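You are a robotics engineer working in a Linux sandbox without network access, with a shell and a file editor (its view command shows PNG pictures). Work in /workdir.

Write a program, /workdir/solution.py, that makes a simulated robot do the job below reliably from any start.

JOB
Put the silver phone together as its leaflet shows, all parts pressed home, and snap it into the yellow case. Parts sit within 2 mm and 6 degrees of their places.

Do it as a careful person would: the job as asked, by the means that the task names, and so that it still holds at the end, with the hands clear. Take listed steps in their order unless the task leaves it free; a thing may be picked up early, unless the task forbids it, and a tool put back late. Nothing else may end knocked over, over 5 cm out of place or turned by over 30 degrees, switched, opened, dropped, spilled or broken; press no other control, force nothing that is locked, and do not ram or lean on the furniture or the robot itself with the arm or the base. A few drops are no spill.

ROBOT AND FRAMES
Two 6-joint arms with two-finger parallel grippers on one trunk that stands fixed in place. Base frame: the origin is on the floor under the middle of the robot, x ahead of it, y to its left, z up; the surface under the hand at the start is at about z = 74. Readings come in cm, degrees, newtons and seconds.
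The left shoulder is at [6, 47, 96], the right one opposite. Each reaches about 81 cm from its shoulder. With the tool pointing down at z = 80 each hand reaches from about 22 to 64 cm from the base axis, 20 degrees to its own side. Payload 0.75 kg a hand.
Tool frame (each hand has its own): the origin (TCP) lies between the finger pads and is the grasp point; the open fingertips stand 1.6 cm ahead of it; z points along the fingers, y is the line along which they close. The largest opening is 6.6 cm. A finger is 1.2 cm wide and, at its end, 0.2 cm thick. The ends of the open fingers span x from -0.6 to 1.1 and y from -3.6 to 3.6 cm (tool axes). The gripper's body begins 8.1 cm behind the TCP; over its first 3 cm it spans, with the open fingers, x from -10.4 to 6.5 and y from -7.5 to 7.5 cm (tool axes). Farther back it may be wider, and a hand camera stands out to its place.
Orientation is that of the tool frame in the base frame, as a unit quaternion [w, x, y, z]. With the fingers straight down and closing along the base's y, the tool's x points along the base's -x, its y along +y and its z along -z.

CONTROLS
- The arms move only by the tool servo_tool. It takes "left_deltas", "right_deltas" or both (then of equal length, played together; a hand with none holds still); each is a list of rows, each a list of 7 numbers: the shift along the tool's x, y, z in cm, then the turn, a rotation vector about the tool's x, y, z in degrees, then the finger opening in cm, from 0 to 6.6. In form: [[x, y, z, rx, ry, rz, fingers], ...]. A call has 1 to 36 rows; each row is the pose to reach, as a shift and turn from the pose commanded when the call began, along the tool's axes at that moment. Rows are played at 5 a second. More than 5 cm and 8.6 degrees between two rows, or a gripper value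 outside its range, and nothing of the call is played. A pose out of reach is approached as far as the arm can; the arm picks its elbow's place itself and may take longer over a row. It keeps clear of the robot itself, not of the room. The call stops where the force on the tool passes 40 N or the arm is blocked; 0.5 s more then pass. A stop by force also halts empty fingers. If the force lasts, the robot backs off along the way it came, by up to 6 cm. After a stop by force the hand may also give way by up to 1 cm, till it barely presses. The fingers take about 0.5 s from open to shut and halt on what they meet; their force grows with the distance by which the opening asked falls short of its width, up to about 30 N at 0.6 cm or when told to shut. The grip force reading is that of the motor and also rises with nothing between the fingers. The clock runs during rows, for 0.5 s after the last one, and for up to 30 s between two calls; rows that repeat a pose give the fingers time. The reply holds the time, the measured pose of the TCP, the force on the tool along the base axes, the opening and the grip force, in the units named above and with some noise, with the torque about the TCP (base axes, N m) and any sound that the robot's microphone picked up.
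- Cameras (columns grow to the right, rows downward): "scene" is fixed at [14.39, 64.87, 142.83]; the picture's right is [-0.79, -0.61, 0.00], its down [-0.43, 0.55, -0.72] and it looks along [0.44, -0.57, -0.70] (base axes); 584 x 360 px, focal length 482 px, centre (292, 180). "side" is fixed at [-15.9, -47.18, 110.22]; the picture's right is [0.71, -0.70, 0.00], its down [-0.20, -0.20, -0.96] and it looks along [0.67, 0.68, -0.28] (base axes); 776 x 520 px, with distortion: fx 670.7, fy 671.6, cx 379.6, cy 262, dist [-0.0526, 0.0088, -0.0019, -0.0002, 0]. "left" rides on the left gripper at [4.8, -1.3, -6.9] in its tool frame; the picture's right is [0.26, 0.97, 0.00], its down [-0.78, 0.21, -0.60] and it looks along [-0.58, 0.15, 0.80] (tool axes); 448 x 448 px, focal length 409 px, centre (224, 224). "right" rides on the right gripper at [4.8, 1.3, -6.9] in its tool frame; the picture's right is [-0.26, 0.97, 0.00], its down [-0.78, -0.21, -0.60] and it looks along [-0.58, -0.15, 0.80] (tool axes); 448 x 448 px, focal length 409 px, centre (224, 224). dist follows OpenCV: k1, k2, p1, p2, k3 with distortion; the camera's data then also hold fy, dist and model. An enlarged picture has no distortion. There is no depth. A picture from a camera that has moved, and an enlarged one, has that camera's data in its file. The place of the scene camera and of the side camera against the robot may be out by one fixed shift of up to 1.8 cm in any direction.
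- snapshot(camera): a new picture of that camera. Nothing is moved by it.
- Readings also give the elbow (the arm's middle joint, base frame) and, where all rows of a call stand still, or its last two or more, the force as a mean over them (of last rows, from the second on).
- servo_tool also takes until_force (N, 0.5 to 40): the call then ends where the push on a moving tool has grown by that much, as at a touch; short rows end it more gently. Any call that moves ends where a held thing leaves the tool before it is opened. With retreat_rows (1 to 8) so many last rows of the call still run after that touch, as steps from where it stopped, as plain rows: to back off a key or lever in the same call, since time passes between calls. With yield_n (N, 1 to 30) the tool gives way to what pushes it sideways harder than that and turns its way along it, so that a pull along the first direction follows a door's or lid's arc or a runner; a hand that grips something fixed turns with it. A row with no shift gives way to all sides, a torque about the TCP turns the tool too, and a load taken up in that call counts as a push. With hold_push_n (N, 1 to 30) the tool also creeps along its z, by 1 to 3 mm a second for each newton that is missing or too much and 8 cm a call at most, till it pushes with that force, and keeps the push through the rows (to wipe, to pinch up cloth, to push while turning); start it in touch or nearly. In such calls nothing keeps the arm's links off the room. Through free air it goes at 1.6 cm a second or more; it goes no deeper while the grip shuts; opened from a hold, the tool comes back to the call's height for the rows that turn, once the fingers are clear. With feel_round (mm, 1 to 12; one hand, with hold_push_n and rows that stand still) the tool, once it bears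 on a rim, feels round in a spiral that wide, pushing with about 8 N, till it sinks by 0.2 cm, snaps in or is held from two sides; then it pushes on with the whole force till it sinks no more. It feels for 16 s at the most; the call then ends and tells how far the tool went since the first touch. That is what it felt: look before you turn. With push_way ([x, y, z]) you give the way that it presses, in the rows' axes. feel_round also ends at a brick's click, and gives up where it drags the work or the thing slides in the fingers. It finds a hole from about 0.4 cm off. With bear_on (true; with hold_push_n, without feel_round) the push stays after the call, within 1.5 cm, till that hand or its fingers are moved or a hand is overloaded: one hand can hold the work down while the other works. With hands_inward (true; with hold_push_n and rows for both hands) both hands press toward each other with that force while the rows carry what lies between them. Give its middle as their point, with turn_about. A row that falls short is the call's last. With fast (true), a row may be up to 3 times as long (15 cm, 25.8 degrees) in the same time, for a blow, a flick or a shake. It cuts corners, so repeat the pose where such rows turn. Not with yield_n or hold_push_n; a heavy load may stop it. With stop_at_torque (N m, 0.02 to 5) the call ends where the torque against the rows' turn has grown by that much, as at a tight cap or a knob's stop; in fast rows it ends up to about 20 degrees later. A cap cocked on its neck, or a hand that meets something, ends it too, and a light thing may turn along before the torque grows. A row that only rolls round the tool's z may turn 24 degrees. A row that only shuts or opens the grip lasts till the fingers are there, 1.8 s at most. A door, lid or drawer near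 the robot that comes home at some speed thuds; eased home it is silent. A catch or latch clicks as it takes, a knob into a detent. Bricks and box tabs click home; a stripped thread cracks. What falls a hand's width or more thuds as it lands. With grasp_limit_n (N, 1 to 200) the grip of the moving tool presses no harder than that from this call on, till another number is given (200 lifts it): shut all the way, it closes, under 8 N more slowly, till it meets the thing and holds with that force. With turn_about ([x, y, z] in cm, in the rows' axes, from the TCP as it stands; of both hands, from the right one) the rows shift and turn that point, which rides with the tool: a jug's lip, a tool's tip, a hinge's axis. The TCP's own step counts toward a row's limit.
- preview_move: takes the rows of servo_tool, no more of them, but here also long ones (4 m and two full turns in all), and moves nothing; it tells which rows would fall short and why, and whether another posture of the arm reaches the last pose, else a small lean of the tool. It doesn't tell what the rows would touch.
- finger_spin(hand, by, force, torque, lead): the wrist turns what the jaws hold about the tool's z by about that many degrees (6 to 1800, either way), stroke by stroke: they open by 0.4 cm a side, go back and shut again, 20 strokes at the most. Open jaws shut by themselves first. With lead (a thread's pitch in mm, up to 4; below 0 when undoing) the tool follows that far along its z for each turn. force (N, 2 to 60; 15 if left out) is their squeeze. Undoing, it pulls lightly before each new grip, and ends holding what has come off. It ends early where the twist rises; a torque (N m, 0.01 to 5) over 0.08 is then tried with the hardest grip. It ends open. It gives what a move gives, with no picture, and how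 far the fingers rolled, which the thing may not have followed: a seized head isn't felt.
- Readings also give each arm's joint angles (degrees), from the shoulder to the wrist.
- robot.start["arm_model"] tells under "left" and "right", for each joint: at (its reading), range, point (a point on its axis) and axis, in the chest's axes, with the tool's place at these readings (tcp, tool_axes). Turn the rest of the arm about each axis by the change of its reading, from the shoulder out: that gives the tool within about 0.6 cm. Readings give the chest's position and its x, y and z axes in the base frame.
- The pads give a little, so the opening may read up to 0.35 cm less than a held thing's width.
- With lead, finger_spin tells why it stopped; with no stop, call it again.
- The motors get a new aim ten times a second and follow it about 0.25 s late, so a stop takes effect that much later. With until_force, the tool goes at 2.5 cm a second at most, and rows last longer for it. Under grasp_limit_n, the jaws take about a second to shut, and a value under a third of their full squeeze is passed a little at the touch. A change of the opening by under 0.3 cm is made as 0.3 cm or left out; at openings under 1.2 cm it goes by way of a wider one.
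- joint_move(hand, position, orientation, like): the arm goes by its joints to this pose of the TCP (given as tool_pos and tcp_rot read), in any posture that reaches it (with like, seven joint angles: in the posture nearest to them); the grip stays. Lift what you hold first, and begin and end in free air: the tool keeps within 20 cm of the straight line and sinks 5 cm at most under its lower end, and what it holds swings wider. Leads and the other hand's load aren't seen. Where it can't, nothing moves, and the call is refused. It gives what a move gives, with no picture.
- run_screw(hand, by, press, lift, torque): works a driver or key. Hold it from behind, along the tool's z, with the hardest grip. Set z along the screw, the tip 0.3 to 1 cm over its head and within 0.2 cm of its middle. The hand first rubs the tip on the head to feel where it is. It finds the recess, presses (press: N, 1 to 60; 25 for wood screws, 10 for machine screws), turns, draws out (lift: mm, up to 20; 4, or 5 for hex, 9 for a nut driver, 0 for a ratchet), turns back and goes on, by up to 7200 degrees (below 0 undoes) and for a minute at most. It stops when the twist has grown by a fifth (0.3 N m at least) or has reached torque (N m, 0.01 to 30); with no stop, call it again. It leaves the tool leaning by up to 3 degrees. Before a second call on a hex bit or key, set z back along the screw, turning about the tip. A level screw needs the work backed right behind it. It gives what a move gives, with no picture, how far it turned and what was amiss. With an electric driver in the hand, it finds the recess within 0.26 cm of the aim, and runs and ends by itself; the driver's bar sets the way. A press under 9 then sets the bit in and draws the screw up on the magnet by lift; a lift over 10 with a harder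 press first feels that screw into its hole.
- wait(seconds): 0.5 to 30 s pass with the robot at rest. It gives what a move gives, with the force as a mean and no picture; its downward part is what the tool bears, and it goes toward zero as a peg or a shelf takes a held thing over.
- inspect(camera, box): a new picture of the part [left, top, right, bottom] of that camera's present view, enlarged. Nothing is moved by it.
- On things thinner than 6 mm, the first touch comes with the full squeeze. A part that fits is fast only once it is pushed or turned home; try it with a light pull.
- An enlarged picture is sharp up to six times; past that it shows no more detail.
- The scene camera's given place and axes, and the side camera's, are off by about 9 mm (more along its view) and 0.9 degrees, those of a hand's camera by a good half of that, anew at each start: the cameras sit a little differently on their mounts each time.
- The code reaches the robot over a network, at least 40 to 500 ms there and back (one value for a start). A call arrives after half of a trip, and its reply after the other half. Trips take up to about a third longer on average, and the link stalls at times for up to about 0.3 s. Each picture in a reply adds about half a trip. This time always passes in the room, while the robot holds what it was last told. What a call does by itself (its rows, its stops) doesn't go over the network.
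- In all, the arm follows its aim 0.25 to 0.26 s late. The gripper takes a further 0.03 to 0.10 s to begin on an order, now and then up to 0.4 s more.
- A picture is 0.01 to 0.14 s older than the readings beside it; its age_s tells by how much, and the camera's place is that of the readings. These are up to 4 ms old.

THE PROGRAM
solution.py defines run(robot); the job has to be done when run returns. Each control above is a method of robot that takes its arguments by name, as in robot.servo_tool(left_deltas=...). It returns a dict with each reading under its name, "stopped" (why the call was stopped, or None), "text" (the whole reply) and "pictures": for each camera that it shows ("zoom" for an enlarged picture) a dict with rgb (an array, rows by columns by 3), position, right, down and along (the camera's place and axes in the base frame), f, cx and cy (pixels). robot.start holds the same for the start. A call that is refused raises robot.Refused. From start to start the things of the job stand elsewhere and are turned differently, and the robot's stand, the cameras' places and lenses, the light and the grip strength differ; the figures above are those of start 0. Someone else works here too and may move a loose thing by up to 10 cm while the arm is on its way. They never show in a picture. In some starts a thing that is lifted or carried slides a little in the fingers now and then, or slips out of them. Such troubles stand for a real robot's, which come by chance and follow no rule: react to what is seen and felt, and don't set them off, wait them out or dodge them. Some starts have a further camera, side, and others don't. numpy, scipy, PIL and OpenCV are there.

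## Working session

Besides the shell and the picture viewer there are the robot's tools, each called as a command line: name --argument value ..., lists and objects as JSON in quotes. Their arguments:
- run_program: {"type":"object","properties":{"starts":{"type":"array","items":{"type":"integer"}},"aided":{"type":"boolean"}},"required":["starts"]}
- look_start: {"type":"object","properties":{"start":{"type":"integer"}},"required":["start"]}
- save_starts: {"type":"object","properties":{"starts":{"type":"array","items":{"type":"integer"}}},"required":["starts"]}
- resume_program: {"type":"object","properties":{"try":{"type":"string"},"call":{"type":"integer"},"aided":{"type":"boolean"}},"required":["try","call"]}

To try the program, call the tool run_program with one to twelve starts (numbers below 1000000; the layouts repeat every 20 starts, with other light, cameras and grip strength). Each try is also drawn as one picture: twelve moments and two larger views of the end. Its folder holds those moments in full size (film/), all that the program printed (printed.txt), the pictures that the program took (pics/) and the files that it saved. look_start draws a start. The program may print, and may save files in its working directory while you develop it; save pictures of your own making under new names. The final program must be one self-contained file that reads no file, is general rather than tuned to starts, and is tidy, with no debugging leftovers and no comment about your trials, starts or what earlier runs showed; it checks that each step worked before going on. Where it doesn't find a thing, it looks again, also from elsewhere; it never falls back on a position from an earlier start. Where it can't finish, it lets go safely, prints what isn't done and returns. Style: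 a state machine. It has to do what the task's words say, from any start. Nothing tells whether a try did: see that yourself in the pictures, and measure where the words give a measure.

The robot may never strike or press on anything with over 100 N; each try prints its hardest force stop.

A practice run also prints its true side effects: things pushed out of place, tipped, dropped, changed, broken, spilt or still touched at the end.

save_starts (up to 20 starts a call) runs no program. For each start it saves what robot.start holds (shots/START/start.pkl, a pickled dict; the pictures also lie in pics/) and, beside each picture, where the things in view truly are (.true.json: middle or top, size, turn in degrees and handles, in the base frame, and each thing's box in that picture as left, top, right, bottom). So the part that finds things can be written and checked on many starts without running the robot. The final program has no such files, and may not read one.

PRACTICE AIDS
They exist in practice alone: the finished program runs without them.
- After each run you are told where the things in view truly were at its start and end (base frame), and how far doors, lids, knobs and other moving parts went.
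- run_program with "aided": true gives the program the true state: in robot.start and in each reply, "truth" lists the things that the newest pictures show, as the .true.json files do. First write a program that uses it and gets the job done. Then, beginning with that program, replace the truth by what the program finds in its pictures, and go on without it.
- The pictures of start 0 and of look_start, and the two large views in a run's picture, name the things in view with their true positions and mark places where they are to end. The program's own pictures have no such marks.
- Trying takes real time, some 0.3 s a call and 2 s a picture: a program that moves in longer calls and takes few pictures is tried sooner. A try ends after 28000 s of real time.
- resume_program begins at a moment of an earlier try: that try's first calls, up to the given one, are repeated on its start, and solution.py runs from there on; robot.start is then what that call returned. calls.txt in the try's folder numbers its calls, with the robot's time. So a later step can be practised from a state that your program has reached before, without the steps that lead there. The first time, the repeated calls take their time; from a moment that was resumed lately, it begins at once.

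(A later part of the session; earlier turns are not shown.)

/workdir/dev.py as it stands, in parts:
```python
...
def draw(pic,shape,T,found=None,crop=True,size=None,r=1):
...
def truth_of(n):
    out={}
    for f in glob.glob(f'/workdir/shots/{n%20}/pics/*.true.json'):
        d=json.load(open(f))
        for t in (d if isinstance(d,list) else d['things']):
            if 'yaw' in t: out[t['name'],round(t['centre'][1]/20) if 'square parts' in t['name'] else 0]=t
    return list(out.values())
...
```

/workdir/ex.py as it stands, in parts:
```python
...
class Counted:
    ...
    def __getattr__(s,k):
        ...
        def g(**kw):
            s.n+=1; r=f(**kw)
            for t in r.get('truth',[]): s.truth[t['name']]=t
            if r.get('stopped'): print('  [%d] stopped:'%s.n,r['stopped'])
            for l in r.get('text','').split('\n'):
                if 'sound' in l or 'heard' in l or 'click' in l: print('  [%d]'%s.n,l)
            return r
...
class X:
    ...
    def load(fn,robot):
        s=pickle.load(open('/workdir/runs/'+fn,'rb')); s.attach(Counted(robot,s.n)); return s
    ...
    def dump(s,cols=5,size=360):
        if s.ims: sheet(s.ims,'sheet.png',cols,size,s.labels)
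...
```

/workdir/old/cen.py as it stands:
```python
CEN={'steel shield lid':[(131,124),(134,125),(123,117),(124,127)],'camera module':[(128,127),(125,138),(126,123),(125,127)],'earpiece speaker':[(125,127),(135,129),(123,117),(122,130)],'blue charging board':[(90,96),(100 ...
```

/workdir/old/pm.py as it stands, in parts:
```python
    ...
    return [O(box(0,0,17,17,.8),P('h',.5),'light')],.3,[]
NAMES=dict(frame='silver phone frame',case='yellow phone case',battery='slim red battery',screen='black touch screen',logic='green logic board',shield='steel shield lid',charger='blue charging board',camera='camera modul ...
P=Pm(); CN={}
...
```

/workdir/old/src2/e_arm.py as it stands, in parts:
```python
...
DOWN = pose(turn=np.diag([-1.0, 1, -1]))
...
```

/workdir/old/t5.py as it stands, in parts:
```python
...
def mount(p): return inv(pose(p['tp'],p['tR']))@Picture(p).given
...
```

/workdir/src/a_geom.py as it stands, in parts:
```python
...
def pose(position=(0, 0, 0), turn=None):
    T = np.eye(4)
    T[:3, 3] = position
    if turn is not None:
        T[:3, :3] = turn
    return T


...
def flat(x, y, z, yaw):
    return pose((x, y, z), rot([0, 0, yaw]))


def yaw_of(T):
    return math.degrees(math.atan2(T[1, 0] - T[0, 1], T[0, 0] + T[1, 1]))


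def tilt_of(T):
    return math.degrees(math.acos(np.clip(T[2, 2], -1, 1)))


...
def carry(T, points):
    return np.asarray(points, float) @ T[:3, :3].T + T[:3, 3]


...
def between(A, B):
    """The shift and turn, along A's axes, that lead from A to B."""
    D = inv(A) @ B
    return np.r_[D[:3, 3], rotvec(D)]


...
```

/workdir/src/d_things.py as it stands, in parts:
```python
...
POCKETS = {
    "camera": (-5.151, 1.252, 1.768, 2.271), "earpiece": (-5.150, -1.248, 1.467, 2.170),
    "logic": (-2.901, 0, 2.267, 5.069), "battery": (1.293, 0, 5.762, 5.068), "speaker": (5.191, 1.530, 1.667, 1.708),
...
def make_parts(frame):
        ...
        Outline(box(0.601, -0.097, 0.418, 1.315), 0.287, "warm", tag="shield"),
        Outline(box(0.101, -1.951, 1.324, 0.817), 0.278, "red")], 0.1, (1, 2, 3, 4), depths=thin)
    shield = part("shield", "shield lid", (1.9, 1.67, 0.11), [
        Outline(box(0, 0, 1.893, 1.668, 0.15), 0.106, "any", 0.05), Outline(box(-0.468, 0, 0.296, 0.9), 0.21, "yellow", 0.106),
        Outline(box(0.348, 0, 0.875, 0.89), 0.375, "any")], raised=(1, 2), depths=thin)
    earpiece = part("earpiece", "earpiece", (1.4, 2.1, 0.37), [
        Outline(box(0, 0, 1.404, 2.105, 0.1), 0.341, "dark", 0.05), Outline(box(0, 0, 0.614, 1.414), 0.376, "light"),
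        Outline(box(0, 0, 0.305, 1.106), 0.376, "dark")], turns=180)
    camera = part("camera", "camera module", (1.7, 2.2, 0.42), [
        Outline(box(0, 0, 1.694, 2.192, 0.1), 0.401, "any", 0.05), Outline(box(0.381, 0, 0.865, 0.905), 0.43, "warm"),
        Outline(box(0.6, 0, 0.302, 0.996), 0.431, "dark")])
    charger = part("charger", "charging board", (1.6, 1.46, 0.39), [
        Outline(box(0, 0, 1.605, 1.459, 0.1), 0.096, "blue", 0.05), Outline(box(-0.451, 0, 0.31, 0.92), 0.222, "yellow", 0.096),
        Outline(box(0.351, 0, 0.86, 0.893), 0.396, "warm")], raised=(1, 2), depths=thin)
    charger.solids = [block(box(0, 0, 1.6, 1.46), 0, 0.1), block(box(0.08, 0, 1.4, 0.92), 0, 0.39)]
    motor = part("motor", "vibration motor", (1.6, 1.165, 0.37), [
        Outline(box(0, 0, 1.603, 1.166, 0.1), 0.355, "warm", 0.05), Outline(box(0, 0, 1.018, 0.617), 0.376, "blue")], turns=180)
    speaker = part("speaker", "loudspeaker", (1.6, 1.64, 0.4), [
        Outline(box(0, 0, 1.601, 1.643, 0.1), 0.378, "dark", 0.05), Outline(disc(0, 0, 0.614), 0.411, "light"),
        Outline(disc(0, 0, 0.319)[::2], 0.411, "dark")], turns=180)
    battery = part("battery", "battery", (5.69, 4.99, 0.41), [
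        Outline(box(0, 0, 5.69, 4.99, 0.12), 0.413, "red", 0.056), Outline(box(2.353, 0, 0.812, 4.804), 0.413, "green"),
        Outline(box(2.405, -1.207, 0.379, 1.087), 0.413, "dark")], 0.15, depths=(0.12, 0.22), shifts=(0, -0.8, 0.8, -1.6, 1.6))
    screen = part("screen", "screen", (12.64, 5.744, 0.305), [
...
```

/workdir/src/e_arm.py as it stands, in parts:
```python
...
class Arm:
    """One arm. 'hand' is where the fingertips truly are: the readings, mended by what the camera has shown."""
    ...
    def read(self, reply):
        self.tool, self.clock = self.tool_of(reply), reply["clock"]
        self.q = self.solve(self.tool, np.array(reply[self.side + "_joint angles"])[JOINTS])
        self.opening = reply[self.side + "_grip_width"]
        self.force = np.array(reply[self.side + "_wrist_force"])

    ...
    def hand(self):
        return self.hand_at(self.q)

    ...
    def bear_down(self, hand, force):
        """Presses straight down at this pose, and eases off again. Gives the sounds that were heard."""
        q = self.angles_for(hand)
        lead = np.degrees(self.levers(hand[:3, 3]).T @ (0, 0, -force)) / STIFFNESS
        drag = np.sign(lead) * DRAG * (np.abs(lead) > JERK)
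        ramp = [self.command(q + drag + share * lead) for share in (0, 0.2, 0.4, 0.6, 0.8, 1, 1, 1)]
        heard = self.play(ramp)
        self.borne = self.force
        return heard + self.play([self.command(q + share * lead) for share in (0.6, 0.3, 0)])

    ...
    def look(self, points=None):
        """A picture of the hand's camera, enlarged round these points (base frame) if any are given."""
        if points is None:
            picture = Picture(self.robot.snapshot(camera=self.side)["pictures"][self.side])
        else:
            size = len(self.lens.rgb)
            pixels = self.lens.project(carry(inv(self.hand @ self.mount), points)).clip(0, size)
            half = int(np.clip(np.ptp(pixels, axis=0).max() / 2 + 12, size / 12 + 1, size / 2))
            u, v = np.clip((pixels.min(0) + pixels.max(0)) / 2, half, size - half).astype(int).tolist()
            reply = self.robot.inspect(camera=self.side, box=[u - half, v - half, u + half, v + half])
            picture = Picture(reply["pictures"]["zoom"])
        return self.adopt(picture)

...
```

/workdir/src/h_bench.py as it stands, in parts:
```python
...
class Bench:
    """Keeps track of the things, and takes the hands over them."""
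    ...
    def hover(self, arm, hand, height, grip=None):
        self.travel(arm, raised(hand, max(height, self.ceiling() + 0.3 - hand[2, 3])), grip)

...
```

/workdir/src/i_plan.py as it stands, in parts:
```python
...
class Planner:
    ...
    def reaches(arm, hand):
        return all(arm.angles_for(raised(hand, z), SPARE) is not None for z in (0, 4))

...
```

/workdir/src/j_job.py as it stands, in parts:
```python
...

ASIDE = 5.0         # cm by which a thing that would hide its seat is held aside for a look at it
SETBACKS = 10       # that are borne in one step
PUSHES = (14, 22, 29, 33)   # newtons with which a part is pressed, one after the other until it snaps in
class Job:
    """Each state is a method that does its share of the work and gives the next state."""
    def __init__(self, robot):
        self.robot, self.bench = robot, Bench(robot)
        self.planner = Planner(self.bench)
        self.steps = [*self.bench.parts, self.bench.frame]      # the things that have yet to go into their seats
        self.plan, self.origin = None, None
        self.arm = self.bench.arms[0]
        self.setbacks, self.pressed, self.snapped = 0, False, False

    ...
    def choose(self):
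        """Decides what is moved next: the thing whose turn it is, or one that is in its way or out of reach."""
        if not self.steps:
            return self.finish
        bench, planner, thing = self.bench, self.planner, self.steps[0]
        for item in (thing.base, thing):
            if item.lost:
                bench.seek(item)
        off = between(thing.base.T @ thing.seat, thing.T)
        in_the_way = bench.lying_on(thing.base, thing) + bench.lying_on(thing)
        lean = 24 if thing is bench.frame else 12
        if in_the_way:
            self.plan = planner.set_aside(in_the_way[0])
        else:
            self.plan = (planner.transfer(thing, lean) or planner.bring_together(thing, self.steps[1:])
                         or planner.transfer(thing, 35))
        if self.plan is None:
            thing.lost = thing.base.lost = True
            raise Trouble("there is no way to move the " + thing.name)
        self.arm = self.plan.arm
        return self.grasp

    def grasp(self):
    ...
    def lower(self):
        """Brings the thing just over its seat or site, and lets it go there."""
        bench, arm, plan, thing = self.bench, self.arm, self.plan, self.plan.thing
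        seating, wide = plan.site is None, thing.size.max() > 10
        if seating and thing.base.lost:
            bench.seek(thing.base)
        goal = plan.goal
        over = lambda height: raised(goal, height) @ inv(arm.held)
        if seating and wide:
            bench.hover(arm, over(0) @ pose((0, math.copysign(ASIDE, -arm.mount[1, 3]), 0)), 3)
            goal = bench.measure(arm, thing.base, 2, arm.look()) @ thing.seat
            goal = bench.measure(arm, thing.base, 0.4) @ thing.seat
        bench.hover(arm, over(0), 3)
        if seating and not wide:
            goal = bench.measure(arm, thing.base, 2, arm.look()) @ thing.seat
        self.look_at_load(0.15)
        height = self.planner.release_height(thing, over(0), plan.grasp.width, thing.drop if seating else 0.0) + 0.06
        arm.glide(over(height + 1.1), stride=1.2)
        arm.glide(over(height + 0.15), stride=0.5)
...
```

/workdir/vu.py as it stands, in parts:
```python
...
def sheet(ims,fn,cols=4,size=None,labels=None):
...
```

View /workdir/start0/pics/000_scene.png

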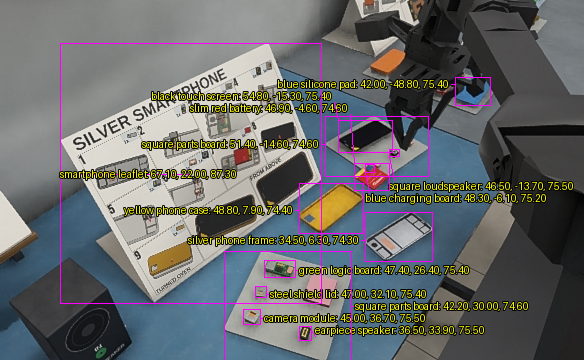

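```bash
cd /workdir
cat > tr.py <<'E'
from dev import *
import dev,os,traceback
CFG=json.load(open('/workdir/cfg.json')) if os.path.exists('/workdir/cfg.json') else {}
LOG=[]; IMS=[]; LAB=[]
def log(*a):
    s=' '.join(str(x) for x in a); open('log.txt','a').write(s+'\n')
class Counted:
    def __init__(s,robot,n=0):
        s.robot,s.n,s.start,s.Refused=robot,n,robot.start,robot.Refused; s.truth={t['name']:t for t in robot.start.get('truth',[])}; s.clock=robot.start['clock']; s.pics=0; s.when={}
    def __getattr__(s,k):
        f=getattr(s.robot,k)
        def g(**kw):
            s.n+=1
            try: r=f(**kw)
            except s.Refused as e: log('  [%d] refused'%s.n,e); raise
            s.clock=r.get('clock',s.clock); s.pics+=k in('snapshot','inspect'); s.last=r
            for t in r.get('truth',[]): s.truth[t['name']]=t; s.when[t['name']]=s.n
            if r.get('stopped'): log('  [%d] stopped:'%s.n,r['stopped'])
            for l in r.get('text','').split('\n'):
                if l.startswith('heard'): log('  [%d]'%s.n,l)
            return r
        return g
NAMES={'frame':'silver phone frame','case':'yellow phone case','logic':'green logic board','shield':'steel shield lid','earpiece':'earpiece speaker','camera':'camera module','charger':'blue charging board','motor':'vibration motor','speaker':'square loudspeaker','battery':'slim red battery','screen':'black touch screen'}
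J=[None]
def true(thing):
    r=J[0].robot; t=r.truth.get(NAMES.get(thing.key)) or next((v for k,v in r.truth.items() if thing.key in k),None)
    return t
def tstr(thing):
    t=true(thing)
    return '' if not t else f"true {t['centre'][:2]} z{t['foot_top_z']} yaw {t['yaw']} tilt {t.get('tilt')}"
def pstr(T): return f"({T[0,3]:.2f},{T[1,3]:.2f},{T[2,3]:.2f}) yaw {yaw_of(T):.1f} tilt {tilt_of(T):.1f}"
def show(im,label): IMS.append(im); LAB.append(f'{J[0].robot.n} {label}')
_note=Bench.note
def note(self,picture,thing,found,*a,**k):
    old=thing.T; T=_note(self,picture,thing,found,*a,**k)
    log(f'  [{J[0].robot.n}] see {thing.key} s{found.score:.2f} v{found.seen:.2f}',pstr(T),'' if old is None else f'moved {between(old,T)}',tstr(thing))
    if len(found.found)==len(thing.shape.top): show(draw(picture,thing.shape,found.T,found.found,False,400),thing.key)
    else: show(draw(picture,thing.shape,found.T,None,False,400),thing.key)
    return T
Bench.note=note
_hunt=dev.hunt; LAST=[None]
def hunt(picture,thing,*a,**k):
    f=_hunt(picture,thing,*a,**k); LAST[0]=(picture,k.get('shape') or thing.shape,f); return f
dev.hunt=hunt
_measure=Bench.measure
def measure(self,arm,thing,*a,**k):
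    try: return _measure(self,arm,thing,*a,**k)
    except Lost:
        p,sh,f=LAST[0]; log('  measure failed',thing.key,[(round(x.score,2),round(x.seen,2)) for x in f],tstr(thing))
        show(draw(p,sh,f[0].T,f[0].found,False,400) if f else p.rgb.astype(np.uint8),'LOST '+thing.key); raise
Bench.measure=measure
_refine=dev.refine; RF=[]
def refine(picture,shape,*a,**k):
    f=_refine(picture,shape,*a,**k); RF.append((picture,shape,f)); del RF[:-12]; return f
dev.refine=refine
_lal=Job.look_at_load
def look_at_load(self,*a,**k):
    old=self.arm.held; RF.clear()
    try: return _lal(self,*a,**k)
    finally:
        if RF:
            p,sh,f=max(RF,key=lambda r:r[2].merit); show(draw(p,sh,f.T,f.found,False,400),'held')
            log(f'  [{self.robot.n}] held s{f.score:.2f} v{f.seen:.2f} moved',between(old,self.arm.held),'opening',self.arm.opening,pstr(self.arm.hand@self.arm.held),tstr(self.arm.load))
Job.look_at_load=look_at_load
_creep=Arm.creep
def creep(self,hand,across,upward,point=(0,0,0),*a,**k):
    n=self.robot.n; m=lambda:np.r_[carry(hand,point)-carry(self.hand,point),between(self.hand,hand)[5]]; m0=m()
    r=_creep(self,hand,across,upward,point,*a,**k); log(f'  [{self.robot.n}] creep {self.robot.n-n} calls',m0,'->',m(),r); return r
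Arm.creep=creep
_bear=Arm.bear_down
def bear_down(self,hand,force,*a,**k):
    r=_bear(self,hand,force,*a,**k); log(f'  [{self.robot.n}] bear {force}',repr(r),self.hand[:3,3]-hand[:3,3]); return r
Arm.bear_down=bear_down
def attach(job,r):
    job.robot=r
    for a in job.bench.arms: a.robot=r
def flush(name):
    if IMS:
        sheet(IMS,name+'.jpg',min(4,len(IMS)),400,LAB); IMS.clear(); LAB.clear()
class Stop(Exception): pass
def traced(name):
    f=getattr(Job,name)
    def g(self):
        r=self.robot; attach(self,None)
        pickle.dump((self,name,r.truth),open(f'ck_{r.n}.pkl','wb')) if r.n!=getattr(r,'saved',-1) else None
        r.saved=r.n; attach(self,r)
        key=self.steps[0].key if self.steps else '-'
        if CFG.get('until')==f'{name} {key}' or CFG.get('until')==key or r.clock>CFG.get('clock',1e9) or self.setbacks>=CFG.get('setbacks',99): raise Stop
        log(f'[{r.n}] t={r.clock:.0f} {name.upper()} {key}'); t=time.process_time(); n=r.n
        try: return f(self)
        except (Trouble,r.Refused) as e: log('  TROUBLE',e); print(f'[{r.n}] {name} {key}:',end=' '); raise
        finally:
            flush(f's{n:04d}_{name}_{key}')
            if name=='choose' and self.plan:
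                p=self.plan; log(f'  plan {p.thing.key} {p.arm.side} turn {yaw_of(p.grasp.hand@DOWN):.0f} at {p.grasp.hand[:3,3]} lean {p.grasp.lean} cost {p.cost:.2f}','seat' if p.site is None else 'site '+pstr(p.site),f'cpu {time.process_time()-t:.1f}')
    g.__name__=name; setattr(Job,name,g)
for _n in CFG.get('states','survey choose grasp lower check press next_step back_off give_up finish').split():
    if hasattr(Job,_n): traced(_n)
def go(robot):
    if CFG.get('run'):
        job,name,truth=pickle.load(open(f"/workdir/runs/{CFG['run']}/ck_{CFG['call']}.pkl",'rb')); r=Counted(robot,CFG['call']); r.truth={**truth,**r.truth}; attach(job,r)
        state=getattr(job,CFG.get('state') or name)
        if os.path.exists('/workdir/patch.py'): exec(open('/workdir/patch.py').read(),{**globals(),'job':job})
    else: r=Counted(robot); job=Job(r); state=None
    J[0]=job
    try: job.run(state)
    except Stop: print('stopped by cfg')
    except Exception: traceback.print_exc(); flush('crash')
    print('calls',r.n,'pics',r.pics,'clock',round(r.clock))
E
cat > rs.sh <<'E'
#!/bin/bash
# usage: rs.sh key=value ...   (run=, call=, until=, state=, setbacks=, clock=)
python3 - "$@" <<'P'
import sys,json
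d={}
for a in sys.argv[1:]:
    k,v=a.split('=',1); d[k]=int(v) if v.isdigit() else v
json.dump(d,open('/workdir/cfg.json','w')); print(d)
P
cat > /workdir/solution.py <<'P'
import sys; sys.path.insert(0,'/workdir')
import tr
def run(robot): tr.go(robot)
P
E
chmod +x rs.sh
python3 - <<'E'
import re
p='/workdir/src/j_job.py'; s=open(p).read()
s=s.replace("""ASIDE = 5.0         # cm by which a thing that would hide its seat is held aside for a look at it
""","""ASIDE = [(3, 6), (0, 6), (3, -6), (-3, 6), (0, -6), (-3, -6)]    # shifts of a hand whose load would hide the seat from its camera
""")
s=s.replace("""            bench.hover(arm, over(0) @ pose((0, math.copysign(ASIDE, -arm.mount[1, 3]), 0)), 3)
""","""            views = [flat(*carry(over(0), (x, y * np.sign(arm.mount[1, 3]), 0))[:2], over(0)[2, 3], 0) @ pose(turn=over(0)[:3, :3]) for x, y in ASIDE]
            bench.hover(arm, next((view for view in views if self.planner.reaches(arm, view)), views[0]), 3)
""")
s=s.replace("""        off = between(thing.base.T @ thing.seat, thing.T)
        in_the_way""","""        in_the_way""")
open(p,'w').write(s)
p='/workdir/src/e_arm.py'; s=open(p).read()
s=s.replace("        self.borne = self.force\n","")
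open(p,'w').write(s)
E
python3 -c "
import json,glob
print(sorted({t['name'] for t in __import__('dev').truth_of(12)}))
print(__import__('dev').truth_of(12)[0])"
./rs.sh until=earpiece setbacks=4
```

```text
['black touch screen', 'blue charging board', 'camera module', 'earpiece speaker', 'green logic board', 'green plug', 'long parts board', 'silver phone frame', 'slim red battery', 'smartphone leaflet', 'square loudspeaker', 'square parts board', 'steel shield lid', 'vibration motor', 'yellow phone case']
{'name': 'yellow phone case', 'centre': [44.7, 6.7, 74.4], 'size': [13.3, 6.4, 0.9], 'yaw': -85.0, 'tilt': 0, 'foot_top_z': [74.0, 74.9], 'box': [0, 79, 53, 122]}
{'until': 'earpiece', 'setbacks': 4}
```

run_program --starts '[12,5]' --aided true

```text
start 12: the program ran to its end; ended at 428 s after 320 calls; force stops 0; side effects: none; picture: runs/023_start12/film.png
truly, at the start (base frame, cm): yellow phone case middle [44.7, 6.7, 74.4], turned -85.0 degrees; earpiece speaker middle [31.2, 35.9, 75.5], turned -21.0 degrees; square loudspeaker middle [32.3, -12.4, 75.5], turned -120.0 degrees; vibration motor middle [30.6, -17.6, 75.5], turned -28.0 degrees; silver phone frame middle [32.8, 7.4, 74.3], turned -91.0 degrees; green logic board middle [34.9, 23.3, 75.4], turned -111.0 degrees; steel shield lid middle [38.2, 27.9, 75.4], turned -97.0 degrees; camera module middle [39.6, 32.7, 75.5], turned -120.0 degrees; blue charging board middle [34.0, -7.1, 75.5], turned -100.0 degrees; slim red battery middle [24.4, 14.8, 74.2], turned -143.0 degrees; black touch screen middle [40.4, -15.0, 75.4], turned -111.0 degrees; square parts board middle [33.1, 29.3, 74.6], turned -111.0 degrees; square parts board middle [37.1, -13.9, 74.6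], turned -108.0 degrees; smartphone leaflet middle [67.4, 17.1, 87.3], turned -74.0 degrees; green plug middle [42.2, 57.1, 74.5], turned -90.0 degrees; long parts board middle [49.3, -48.8, 74.6], turned -90.0 degrees
truly, at the end (base frame, cm): yellow phone case middle [44.7, 6.7, 74.4], turned -85.0 degrees; earpiece speaker middle [31.1, 36.0, 75.5], turned -21.0 degrees; square loudspeaker middle [32.3, -12.4, 75.5], turned -120.0 degrees; vibration motor middle [30.6, -17.6, 75.5], turned -28.0 degrees; silver phone frame middle [32.7, 7.5, 74.3], turned -91.0 degrees; green logic board middle [32.8, 10.4, 74.3], turned -91.0 degrees; steel shield lid middle [32.7, 10.4, 74.5], turned -92.0 degrees; camera module middle [39.5, 32.7, 75.5], turned -120.0 degrees; blue charging board middle [34.0, -7.1, 75.5], turned -100.0 degrees; slim red battery middle [24.4, 14.8, 74.2], turned -143.0 degrees; black touch screen middle [40.4, -15.0, 75.4], turned -111.0 degrees; square parts board middle [33.0, 29.3, 74.6], turned -111.0 degrees; square parts board middle [37.1, -13.9, 74.6], turned -108.0 degrees; blue silicone pad middle [37.0, -48.8, 75.4], turned -88.0 degrees; smartphone leaflet middle [67.4, 17.1, 87.3], turned -74.0 degrees; open red phone middle [45.2, -48.8, 75.6], turned -93.0 degrees
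[200] lower logic: Setback: the logic board won't come to rest over its seat
Pressed home: logic board
Pressed home: shield lid
stopped by cfg
calls 320 pics 69 clock 427

start 5: the program ran to its end; ended at 584 s after 502 calls; force stops 0; side effects: none; picture: runs/023_start5/film.png
truly, at the start (base frame, cm): yellow phone case middle [56.6, -5.9, 74.4], turned -89.0 degrees; earpiece speaker middle [46.4, 24.8, 75.5], turned -7.0 degrees; square loudspeaker middle [48.2, -24.3, 75.5], turned -120.0 degrees; vibration motor middle [46.5, -29.5, 75.5], turned -28.0 degrees; silver phone frame middle [43.5, -5.2, 74.3], turned -110.0 degrees; green logic board middle [53.1, 13.4, 75.4], turned -97.0 degrees; steel shield lid middle [55.2, 18.7, 75.4], turned -83.0 degrees; camera module middle [55.4, 23.7, 75.5], turned -106.0 degrees; blue charging board middle [50.0, -19.1, 75.5], turned -100.0 degrees; slim red battery middle [36.1, 11.1, 74.2], turned -158.0 degrees; black touch screen middle [56.3, -26.9, 75.4], turned -111.0 degrees; square parts board middle [53.0, -25.8, 74.6], turned -108.0 degrees; square parts board middle [49.9, 18.9, 74.6], turned -97.0 degrees
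truly, at the end (base frame, cm): yellow phone case middle [56.6, -5.9, 74.4], turned -89.0 degrees; earpiece speaker middle [46.4, 24.8, 75.5], turned -7.0 degrees; square loudspeaker middle [48.2, -24.3, 75.5], turned -120.0 degrees; vibration motor middle [46.5, -29.5, 75.5], turned -28.0 degrees; silver phone frame middle [37.1, -2.3, 74.3], turned -7.0 degrees; green logic board middle [36.8, 5.7, 74.1], turned -77.0 degrees; steel shield lid middle [55.2, 18.7, 75.4], turned -83.0 degrees; camera module middle [55.4, 23.7, 75.5], turned -106.0 degrees; blue charging board middle [50.0, -19.1, 75.5], turned -100.0 degrees; slim red battery middle [36.1, 11.1, 74.2], turned -158.0 degrees; black touch screen middle [56.3, -26.9, 75.4], turned -111.0 degrees; square parts board middle [49.9, 18.8, 74.6], turned -97.0 degrees; square parts board middle [53.0, -25.8, 74.6], turned -108.0 degrees; green plug middle [52.2, 42.1, 74.5], turned -90.0 degrees; green lead middle [40.9, 45.5, 74.2]; smartphone leaflet middle [78.3, -10.4, 87.3], turned -96.0 degrees
[97] grasp logic: Setback: the fingers missed the logic board
[206] grasp logic: Setback: the fingers can't get beside the logic board
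[427] lower logic: Setback: the logic board won't come to rest over its seat
[502] grasp logic: Setback: stopped in row 2 (left hand): the held thing left the tool; the commanded pose is now the measured one
stopped by cfg
calls 502 pics 82 clock 584
```

```bash
cd /workdir && cat runs/023_start12/log.txt | cut -c1-230; ls runs/023_start12 | head -60
```

```text
[0] t=0 SURVEY logic
  [30] see screen s0.95 v1.00 (40.48,-14.65,75.26) yaw -110.7 tilt 0.2  true [40.4, -15.0] z[75.3, 75.6] yaw -111.0 tilt 0
  [43] see speaker s1.00 v1.00 (32.37,-12.00,75.30) yaw 60.2 tilt 0.2  true [32.3, -12.4] z[75.3, 75.7] yaw -120.0 tilt 0
  [47] see charger s0.76 v1.00 (34.05,-6.76,75.28) yaw -99.5 tilt 0.4  true [34.0, -7.1] z[75.3, 75.7] yaw -100.0 tilt 0
  [48] see motor s1.00 v1.00 (30.70,-17.26,75.32) yaw -27.7 tilt 0.5  true [30.6, -17.6] z[75.3, 75.7] yaw -28.0 tilt 0
  [54] see logic s0.92 v1.00 (33.61,22.97,75.29) yaw -110.7 tilt 0.4  true [34.9, 23.3] z[75.3, 75.6] yaw -111.0 tilt 0
  [55] see camera s0.95 v0.88 (38.34,32.45,75.18) yaw -119.6 tilt 0.5  true [39.6, 32.7] z[75.3, 75.7] yaw -120.0 tilt 0
  [56] see earpiece s1.00 v1.00 (29.85,35.70,75.34) yaw -21.2 tilt 2.2  true [31.2, 35.9] z[75.3, 75.7] yaw -21.0 tilt 0
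  [59] see shield s0.80 v1.00 (37.06,27.44,74.87) yaw -96.5 tilt 1.2  true [38.2, 27.9] z[75.3, 75.4] yaw -97.0 tilt 0
  [59] see riser s0.88 v1.00 (26.75,27.53,74.48) yaw -111.2 tilt 0.0  
  [71] see battery s0.98 v1.00 (23.04,14.50,74.18) yaw -142.6 tilt 0.2 moved [-0.17 -0.08 -0.16 -0.42  4.65 -0.07] true [24.4, 14.8] z[74.0, 74.4] yaw -143.0 tilt 0
  [75] see case s0.92 v0.98 (43.31,6.48,74.04) yaw -85.5 tilt 3.2 moved [-0.13 -0.12 -0.07 -0.51  0.13 -0.07] true [44.7, 6.7] z[74.0, 74.9] yaw -85.0 tilt 0
  [79] see frame s0.99 v1.00 (31.46,7.13,74.06) yaw -91.2 tilt 0.3 moved [-0.11 -0.07 -0.    0.04  1.11  0.07] true [32.8, 7.4] z[74.0, 74.6] yaw -91.0 tilt 0
[79] t=103 CHOOSE logic
  plan logic left turn 90 at [0. 0. 0.] lean 0 cost 0.20 seat cpu 0.0
[79] t=103 GRASP logic
  [81] see logic s0.94 v1.00 (33.52,22.96,75.25) yaw -110.9 tilt 0.1 moved [ 0.06 -0.11 -0.05  0.03 -0.06 -0.12] true [34.9, 23.3] z[75.3, 75.6] yaw -111.0 tilt 0
  [83] see logic s0.92 v1.00 (33.49,22.98,75.26) yaw -110.9 tilt 0.1 moved [-0.   -0.04 -0.04 -0.05 -0.04 -0.01] true [34.9, 23.3] z[75.3, 75.6] yaw -111.0 tilt 0
  [84] creep 1 calls [-0.18  0.09  0.    0.19] -> [-0.04 -0.02  0.09  0.3 ] True
  [87] creep 2 calls [ 0.08 -0.04 -0.06  0.54] -> [ 0.06 -0.07 -0.02  0.43] True
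  [88] see logic s0.91 v1.00 (33.51,22.97,75.30) yaw -110.9 tilt 0.2 moved [ 0.01  0.02  0.01 -0.11 -0.12  0.01] true [34.9, 23.3] z[75.3, 75.6] yaw -111.0 tilt 0
  [93] held s0.84 v0.86 moved [-0.   -0.04 -0.    0.2  -0.09  0.36] opening 2.15 (33.33,23.20,77.56) yaw -110.8 tilt 0.4 true [34.7, 23.5] z[77.6, 77.9] yaw -111.0 tilt 0
[93] t=120 LOWER logic
  [95] see frame s0.97 v0.29 (31.44,7.14,74.04) yaw -91.4 tilt 0.1 moved [ 0.07  0.01  0.03 -0.03 -0.09  0.01] true [32.8, 7.4] z[74.0, 74.6] yaw -91.0 tilt 0
  [96] held s0.79 v0.87 moved [-0.    0.    0.   -0.07  0.32  0.02] opening 2.15 (31.59,10.39,78.19) yaw -91.2 tilt 0.6 true [33.0, 10.6] z[78.1, 78.5] yaw -91.0 tilt 1
  [129] creep 31 calls [-0.29  0.14 -0.3  -0.15] -> [-0.03 -0.01 -0.02 -1.52] False
  [130] held s0.87 v0.86 moved [ 0.    0.01  0.    0.61  0.06 -0.04] opening 2.15 (31.54,10.05,74.51) yaw -92.9 tilt 1.1 true [32.9, 10.3] z[74.4, 74.8] yaw -93.0 tilt 1
  [130] see frame s0.93 v0.23 (31.44,7.12,74.04) yaw -91.4 tilt 0.2 moved [ 0.03 -0.01  0.02 -0.23 -0.09 -0.06] true [32.8, 7.4] z[74.0, 74.6] yaw -91.0 tilt 0
  [161] creep 31 calls [-0.03 -0.03 -0.03 -1.56] -> [-0.12 -0.06 -0.02  0.29] False
  [162] held s0.88 v0.86 moved [-0.    0.   -0.01 -0.04  0.27  0.03] opening 2.15 (31.63,10.09,74.49) yaw -91.1 tilt 1.8 true [33.1, 10.4] z[74.4, 74.9] yaw -91.0 tilt 2
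  [162] see frame s0.98 v0.23 (31.42,7.15,74.04) yaw -91.4 tilt 0.3 moved [-0.01 -0.02  0.02 -0.19 -0.12 -0.03] true [32.8, 7.4] z[74.0, 74.6] yaw -91.0 tilt 0
  [178] creep 16 calls [-0.14 -0.04 -0.01  0.31] -> [-0.08 -0.08 -0.01  0.32] True
  [179] held s0.90 v0.85 moved [ 0.   -0.01  0.01 -0.12  0.05  0.04] opening 2.15 (31.57,10.13,74.50) yaw -91.1 tilt 2.1 true [33.0, 10.4] z[74.4, 74.9] yaw -91.0 tilt 2
  [179] see frame s0.96 v0.23 (31.43,7.14,74.03) yaw -91.4 tilt 0.2 moved [ 0.01 -0.    0.01 -0.1  -0.05 -0.03] true [32.8, 7.4] z[74.0, 74.6] yaw -91.0 tilt 0
  [189] creep 10 calls [-0.07 -0.09 -0.03  0.34] -> [-0.09 -0.08 -0.   -0.22] True
  [190] held s0.89 v0.86 moved [ 0.    0.   -0.   -0.11 -0.23  0.02] opening 2.15 (31.59,10.11,74.47) yaw -91.6 tilt 2.4 true [33.0, 10.4] z[74.4, 74.9] yaw -92.0 tilt 2
  [190] see frame s0.97 v0.24 (31.42,7.15,74.01) yaw -91.4 tilt 0.2 moved [-0.01 -0.01 -0.   -0.08 -0.12 -0.05] true [32.8, 7.4] z[74.0, 74.6] yaw -91.0 tilt 0
  [199] creep 9 calls [-0.1  -0.07 -0.02 -0.18] -> [-0.1  -0.06 -0.02 -0.63] True
  [200] held s0.90 v0.86 moved [-0.    0.01 -0.    0.44 -0.1  -0.1 ] opening 2.15 (31.60,10.11,74.47) yaw -92.2 tilt 3.1 true [33.0, 10.4] z[74.3, 74.9] yaw -92.0 tilt 3
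  [200] see frame s0.98 v0.23 (31.43,7.16,74.04) yaw -91.4 tilt 0.2 moved [-0.02  0.    0.02 -0.14 -0.09 -0.04] true [32.8, 7.4] z[74.0, 74.6] yaw -91.0 tilt 0
  TROUBLE the logic board won't come to rest over its seat
[200] t=266 BACK_OFF logic
[201] t=268 LOWER logic
  [203] see frame s0.93 v0.28 (31.44,7.16,74.06) yaw -91.4 tilt 0.1 moved [ 0.    0.01  0.05  0.05 -0.05 -0.02] true [32.8, 7.4] z[74.0, 74.6] yaw -91.0 tilt 0
  [204] held s0.79 v0.86 moved [ 0.   -0.02  0.01 -0.98 -0.13  0.19] opening 2.15 (31.41,10.16,77.91) yaw -91.9 tilt 0.5 true [32.8, 10.3] z[78.0, 78.3] yaw -92.0 tilt 0
  [232] creep 26 calls [-0.09  0.06 -0.16  0.53] -> [ 0.07 -0.05 -0.01  0.3 ] True
  [233] held s0.86 v0.87 moved [ 0.    0.01  0.    0.39  0.07 -0.02] opening 2.15 (31.45,10.11,74.52) yaw -91.2 tilt 0.3 true [32.9, 10.3] z[74.5, 74.8] yaw -91.0 tilt 0
  [233] see frame s0.96 v0.22 (31.41,7.14,74.04) yaw -91.5 tilt 0.2 moved [ 0.02 -0.03  0.02 -0.13 -0.09 -0.1 ] true [32.8, 7.4] z[74.0, 74.6] yaw -91.0 tilt 0
  [243] creep 10 calls [ 0.04 -0.07 -0.04  0.34] -> [ 0.01 -0.02  0.01 -0.12] True
  [244] held s0.88 v0.86 moved [ 0.   -0.    0.   -0.06 -0.1  -0.  ] opening 2.15 (31.48,10.06,74.47) yaw -91.6 tilt 0.6 true [33.0, 10.3] z[74.5, 74.8] yaw -92.0 tilt 0
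  [244] see frame s0.91 v0.24 (31.40,7.13,74.03) yaw -91.5 tilt 0.2 moved [ 0.01 -0.02  0.01 -0.11 -0.11 -0.03] true [32.8, 7.4] z[74.0, 74.6] yaw -91.0 tilt 0
[246] t=327 CHECK logic
  [248] see logic s0.91 v1.00 (31.56,10.06,74.31) yaw -91.6 tilt 0.2 moved [-0.03  0.08  0.19  0.36  0.05 -0.12] true [32.9, 10.3] z[74.2, 74.5] yaw -92.0 tilt 0
  [248] see frame s0.98 v0.50 (31.45,7.19,74.08) yaw -91.5 tilt 0.1 moved [-0.05  0.04  0.05  0.01 -0.04  0.03] true [32.8, 7.4] z[74.0, 74.6] yaw -91.0 tilt 0
[248] t=328 PRESS logic
  [256] creep 5 calls [-0.24  0.07 -0.07  0.13] -> [-0.08 -0.03  0.16  0.36] True
  [258] bear 14 '' [-0.09  0.17 -0.18]
  [259] heard: snap
  [260] bear 22 'heard: snap' [-0.13  0.23 -0.31]
[261] t=349 CHECK logic
  [263] see logic s0.93 v1.00 (31.55,10.10,74.14) yaw -91.3 tilt 0.2 moved [-0.04  0.01 -0.31  0.22  0.02  0.26] true [32.9, 10.4] z[74.1, 74.4] yaw -91.0 tilt 0
  [263] see frame s0.97 v0.48 (31.46,7.19,74.06) yaw -91.4 tilt 0.1 moved [-0.02  0.02  0.04  0.02 -0.02  0.01] true [32.8, 7.5] z[74.0, 74.6] yaw -91.0 tilt 0
[263] t=351 NEXT_STEP logic
[263] t=351 CHOOSE shield
  plan shield left turn 0 at [ 0.    0.   -0.08] lean 0 cost 0.15 seat cpu 0.0
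[263] t=351 GRASP shield
  [265] see shield s0.82 v1.00 (36.73,27.65,75.20) yaw -96.7 tilt 1.7 moved [-0.19 -0.27  0.36 -0.23  0.71  0.03] true [38.2, 27.9] z[75.3, 75.4] yaw -97.0 tilt 0
  [267] see shield s0.88 v1.00 (36.72,27.63,75.23) yaw -97.0 tilt 0.2 moved [ 0.02 -0.01 -0.06  0.1   0.12 -0.24] true [38.2, 27.9] z[75.3, 75.4] yaw -97.0 tilt 0
  [268] creep 1 calls [-0.13  0.18 -0.46  0.58] -> [-0.1   0.18 -0.37  0.58] True
  [273] creep 4 calls [-0.15  0.06 -0.15 -0.27] -> [ 0.09 -0.05 -0.05 -0.1 ] True
  [274] see shield s0.87 v1.00 (36.72,27.64,75.28) yaw -97.1 tilt 0.3 moved [-0.01 -0.   -0.01  0.02 -0.32 -0.12] true [38.2, 27.9] z[75.3, 75.4] yaw -97.0 tilt 0
  [279] held s0.81 v0.77 moved [-0.03  0.01  0.02  0.03  0.08  0.18] opening 1.64 (36.50,27.89,77.61) yaw -96.8 tilt 0.3 true [37.9, 28.1] z[77.6, 77.8] yaw -97.0 tilt 1
[279] t=372 LOWER shield
  [281] see frame s0.99 v0.58 (31.40,7.21,74.05) yaw -91.4 tilt 0.1 moved [-0.02 -0.05  0.02 -0.02 -0.04 -0.04] true [32.8, 7.5] z[74.0, 74.6] yaw -91.0 tilt 0
  [282] held s0.90 v0.77 moved [-0.01 -0.01  0.01 -1.2  -0.12 -0.48] opening 1.64 (31.57,10.74,78.28) yaw -91.3 tilt 1.1 true [33.0, 10.9] z[78.2, 78.4] yaw -91.0 tilt 1
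  [300] creep 16 calls [ 0.02  0.13 -0.11 -0.14] -> [ 0.04 -0.    0.02 -0.3 ] True
  [301] held s0.92 v0.76 moved [-0.    0.   -0.   -0.06 -0.55 -0.05] opening 1.64 (31.33,10.12,74.67) yaw -91.8 tilt 1.1 true [32.8, 10.4] z[74.6, 74.8] yaw -91.0 tilt 0
  [301] see frame s0.97 v0.28 (31.34,7.18,74.05) yaw -91.4 tilt 0.2 moved [ 0.03 -0.07  0.02 -0.03 -0.11  0.01] true [32.8, 7.4] z[74.0, 74.6] yaw -91.0 tilt 0
[303] t=404 CHECK shield
  [305] see shield s0.87 v1.00 (31.26,10.08,74.54) yaw -91.7 tilt 1.6 moved [ 0.   -0.05  0.11  0.53  1.71 -0.3 ] true [32.7, 10.3] z[74.5, 74.7] yaw -92.0 tilt 0
  [305] see frame s0.97 v0.59 (31.33,7.21,74.06) yaw -91.1 tilt 0.2 moved [-0.01 -0.03  0.03  0.03 -0.1   0.25] true [32.8, 7.4] z[74.0, 74.6] yaw -91.0 tilt 0
[305] t=406 PRESS shield
  [315] creep 7 calls [ 0.16 -0.03 -0.06  0.31] -> [0.04 0.05 0.05 0.47] True
  [317] heard: snap
  [317] bear 14 'heard: snap' [-0.06  0.02 -0.02]
[318] t=426 CHECK shield
  [320] see shield s0.88 v1.00 (31.30,10.11,74.47) yaw -92.0 tilt 0.1 moved [-0.06  0.03 -0.   -0.08 -0.1  -0.11] true [32.7, 10.4] z[74.4, 74.5] yaw -92.0 tilt 0
  [320] see frame s0.98 v0.58 (31.33,7.24,74.08) yaw -91.1 tilt 0.1 moved [-0.03 -0.    0.04  0.   -0.07  0.02] true [32.7, 7.5] z[74.0, 74.6] yaw -91.0 tilt 0
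[320] t=427 NEXT_STEP shield
calls.txt
ck_0.pkl
ck_200.pkl
ck_201.pkl
ck_246.pkl
ck_248.pkl
ck_261.pkl
ck_263.pkl
ck_279.pkl
ck_303.pkl
ck_305.pkl
ck_318.pkl
ck_320.pkl
ck_79.pkl
ck_93.pkl
film
film.png
log.txt
pics
printed.txt
s0000_survey_logic.jpg
s0079_grasp_logic.jpg
s0093_lower_logic.jpg
s0201_lower_logic.jpg
s0246_check_logic.jpg
s0261_check_logic.jpg
s0263_grasp_shield.jpg
s0279_lower_shield.jpg
s0303_check_shield.jpg
s0318_check_shield.jpg
solution.py
```

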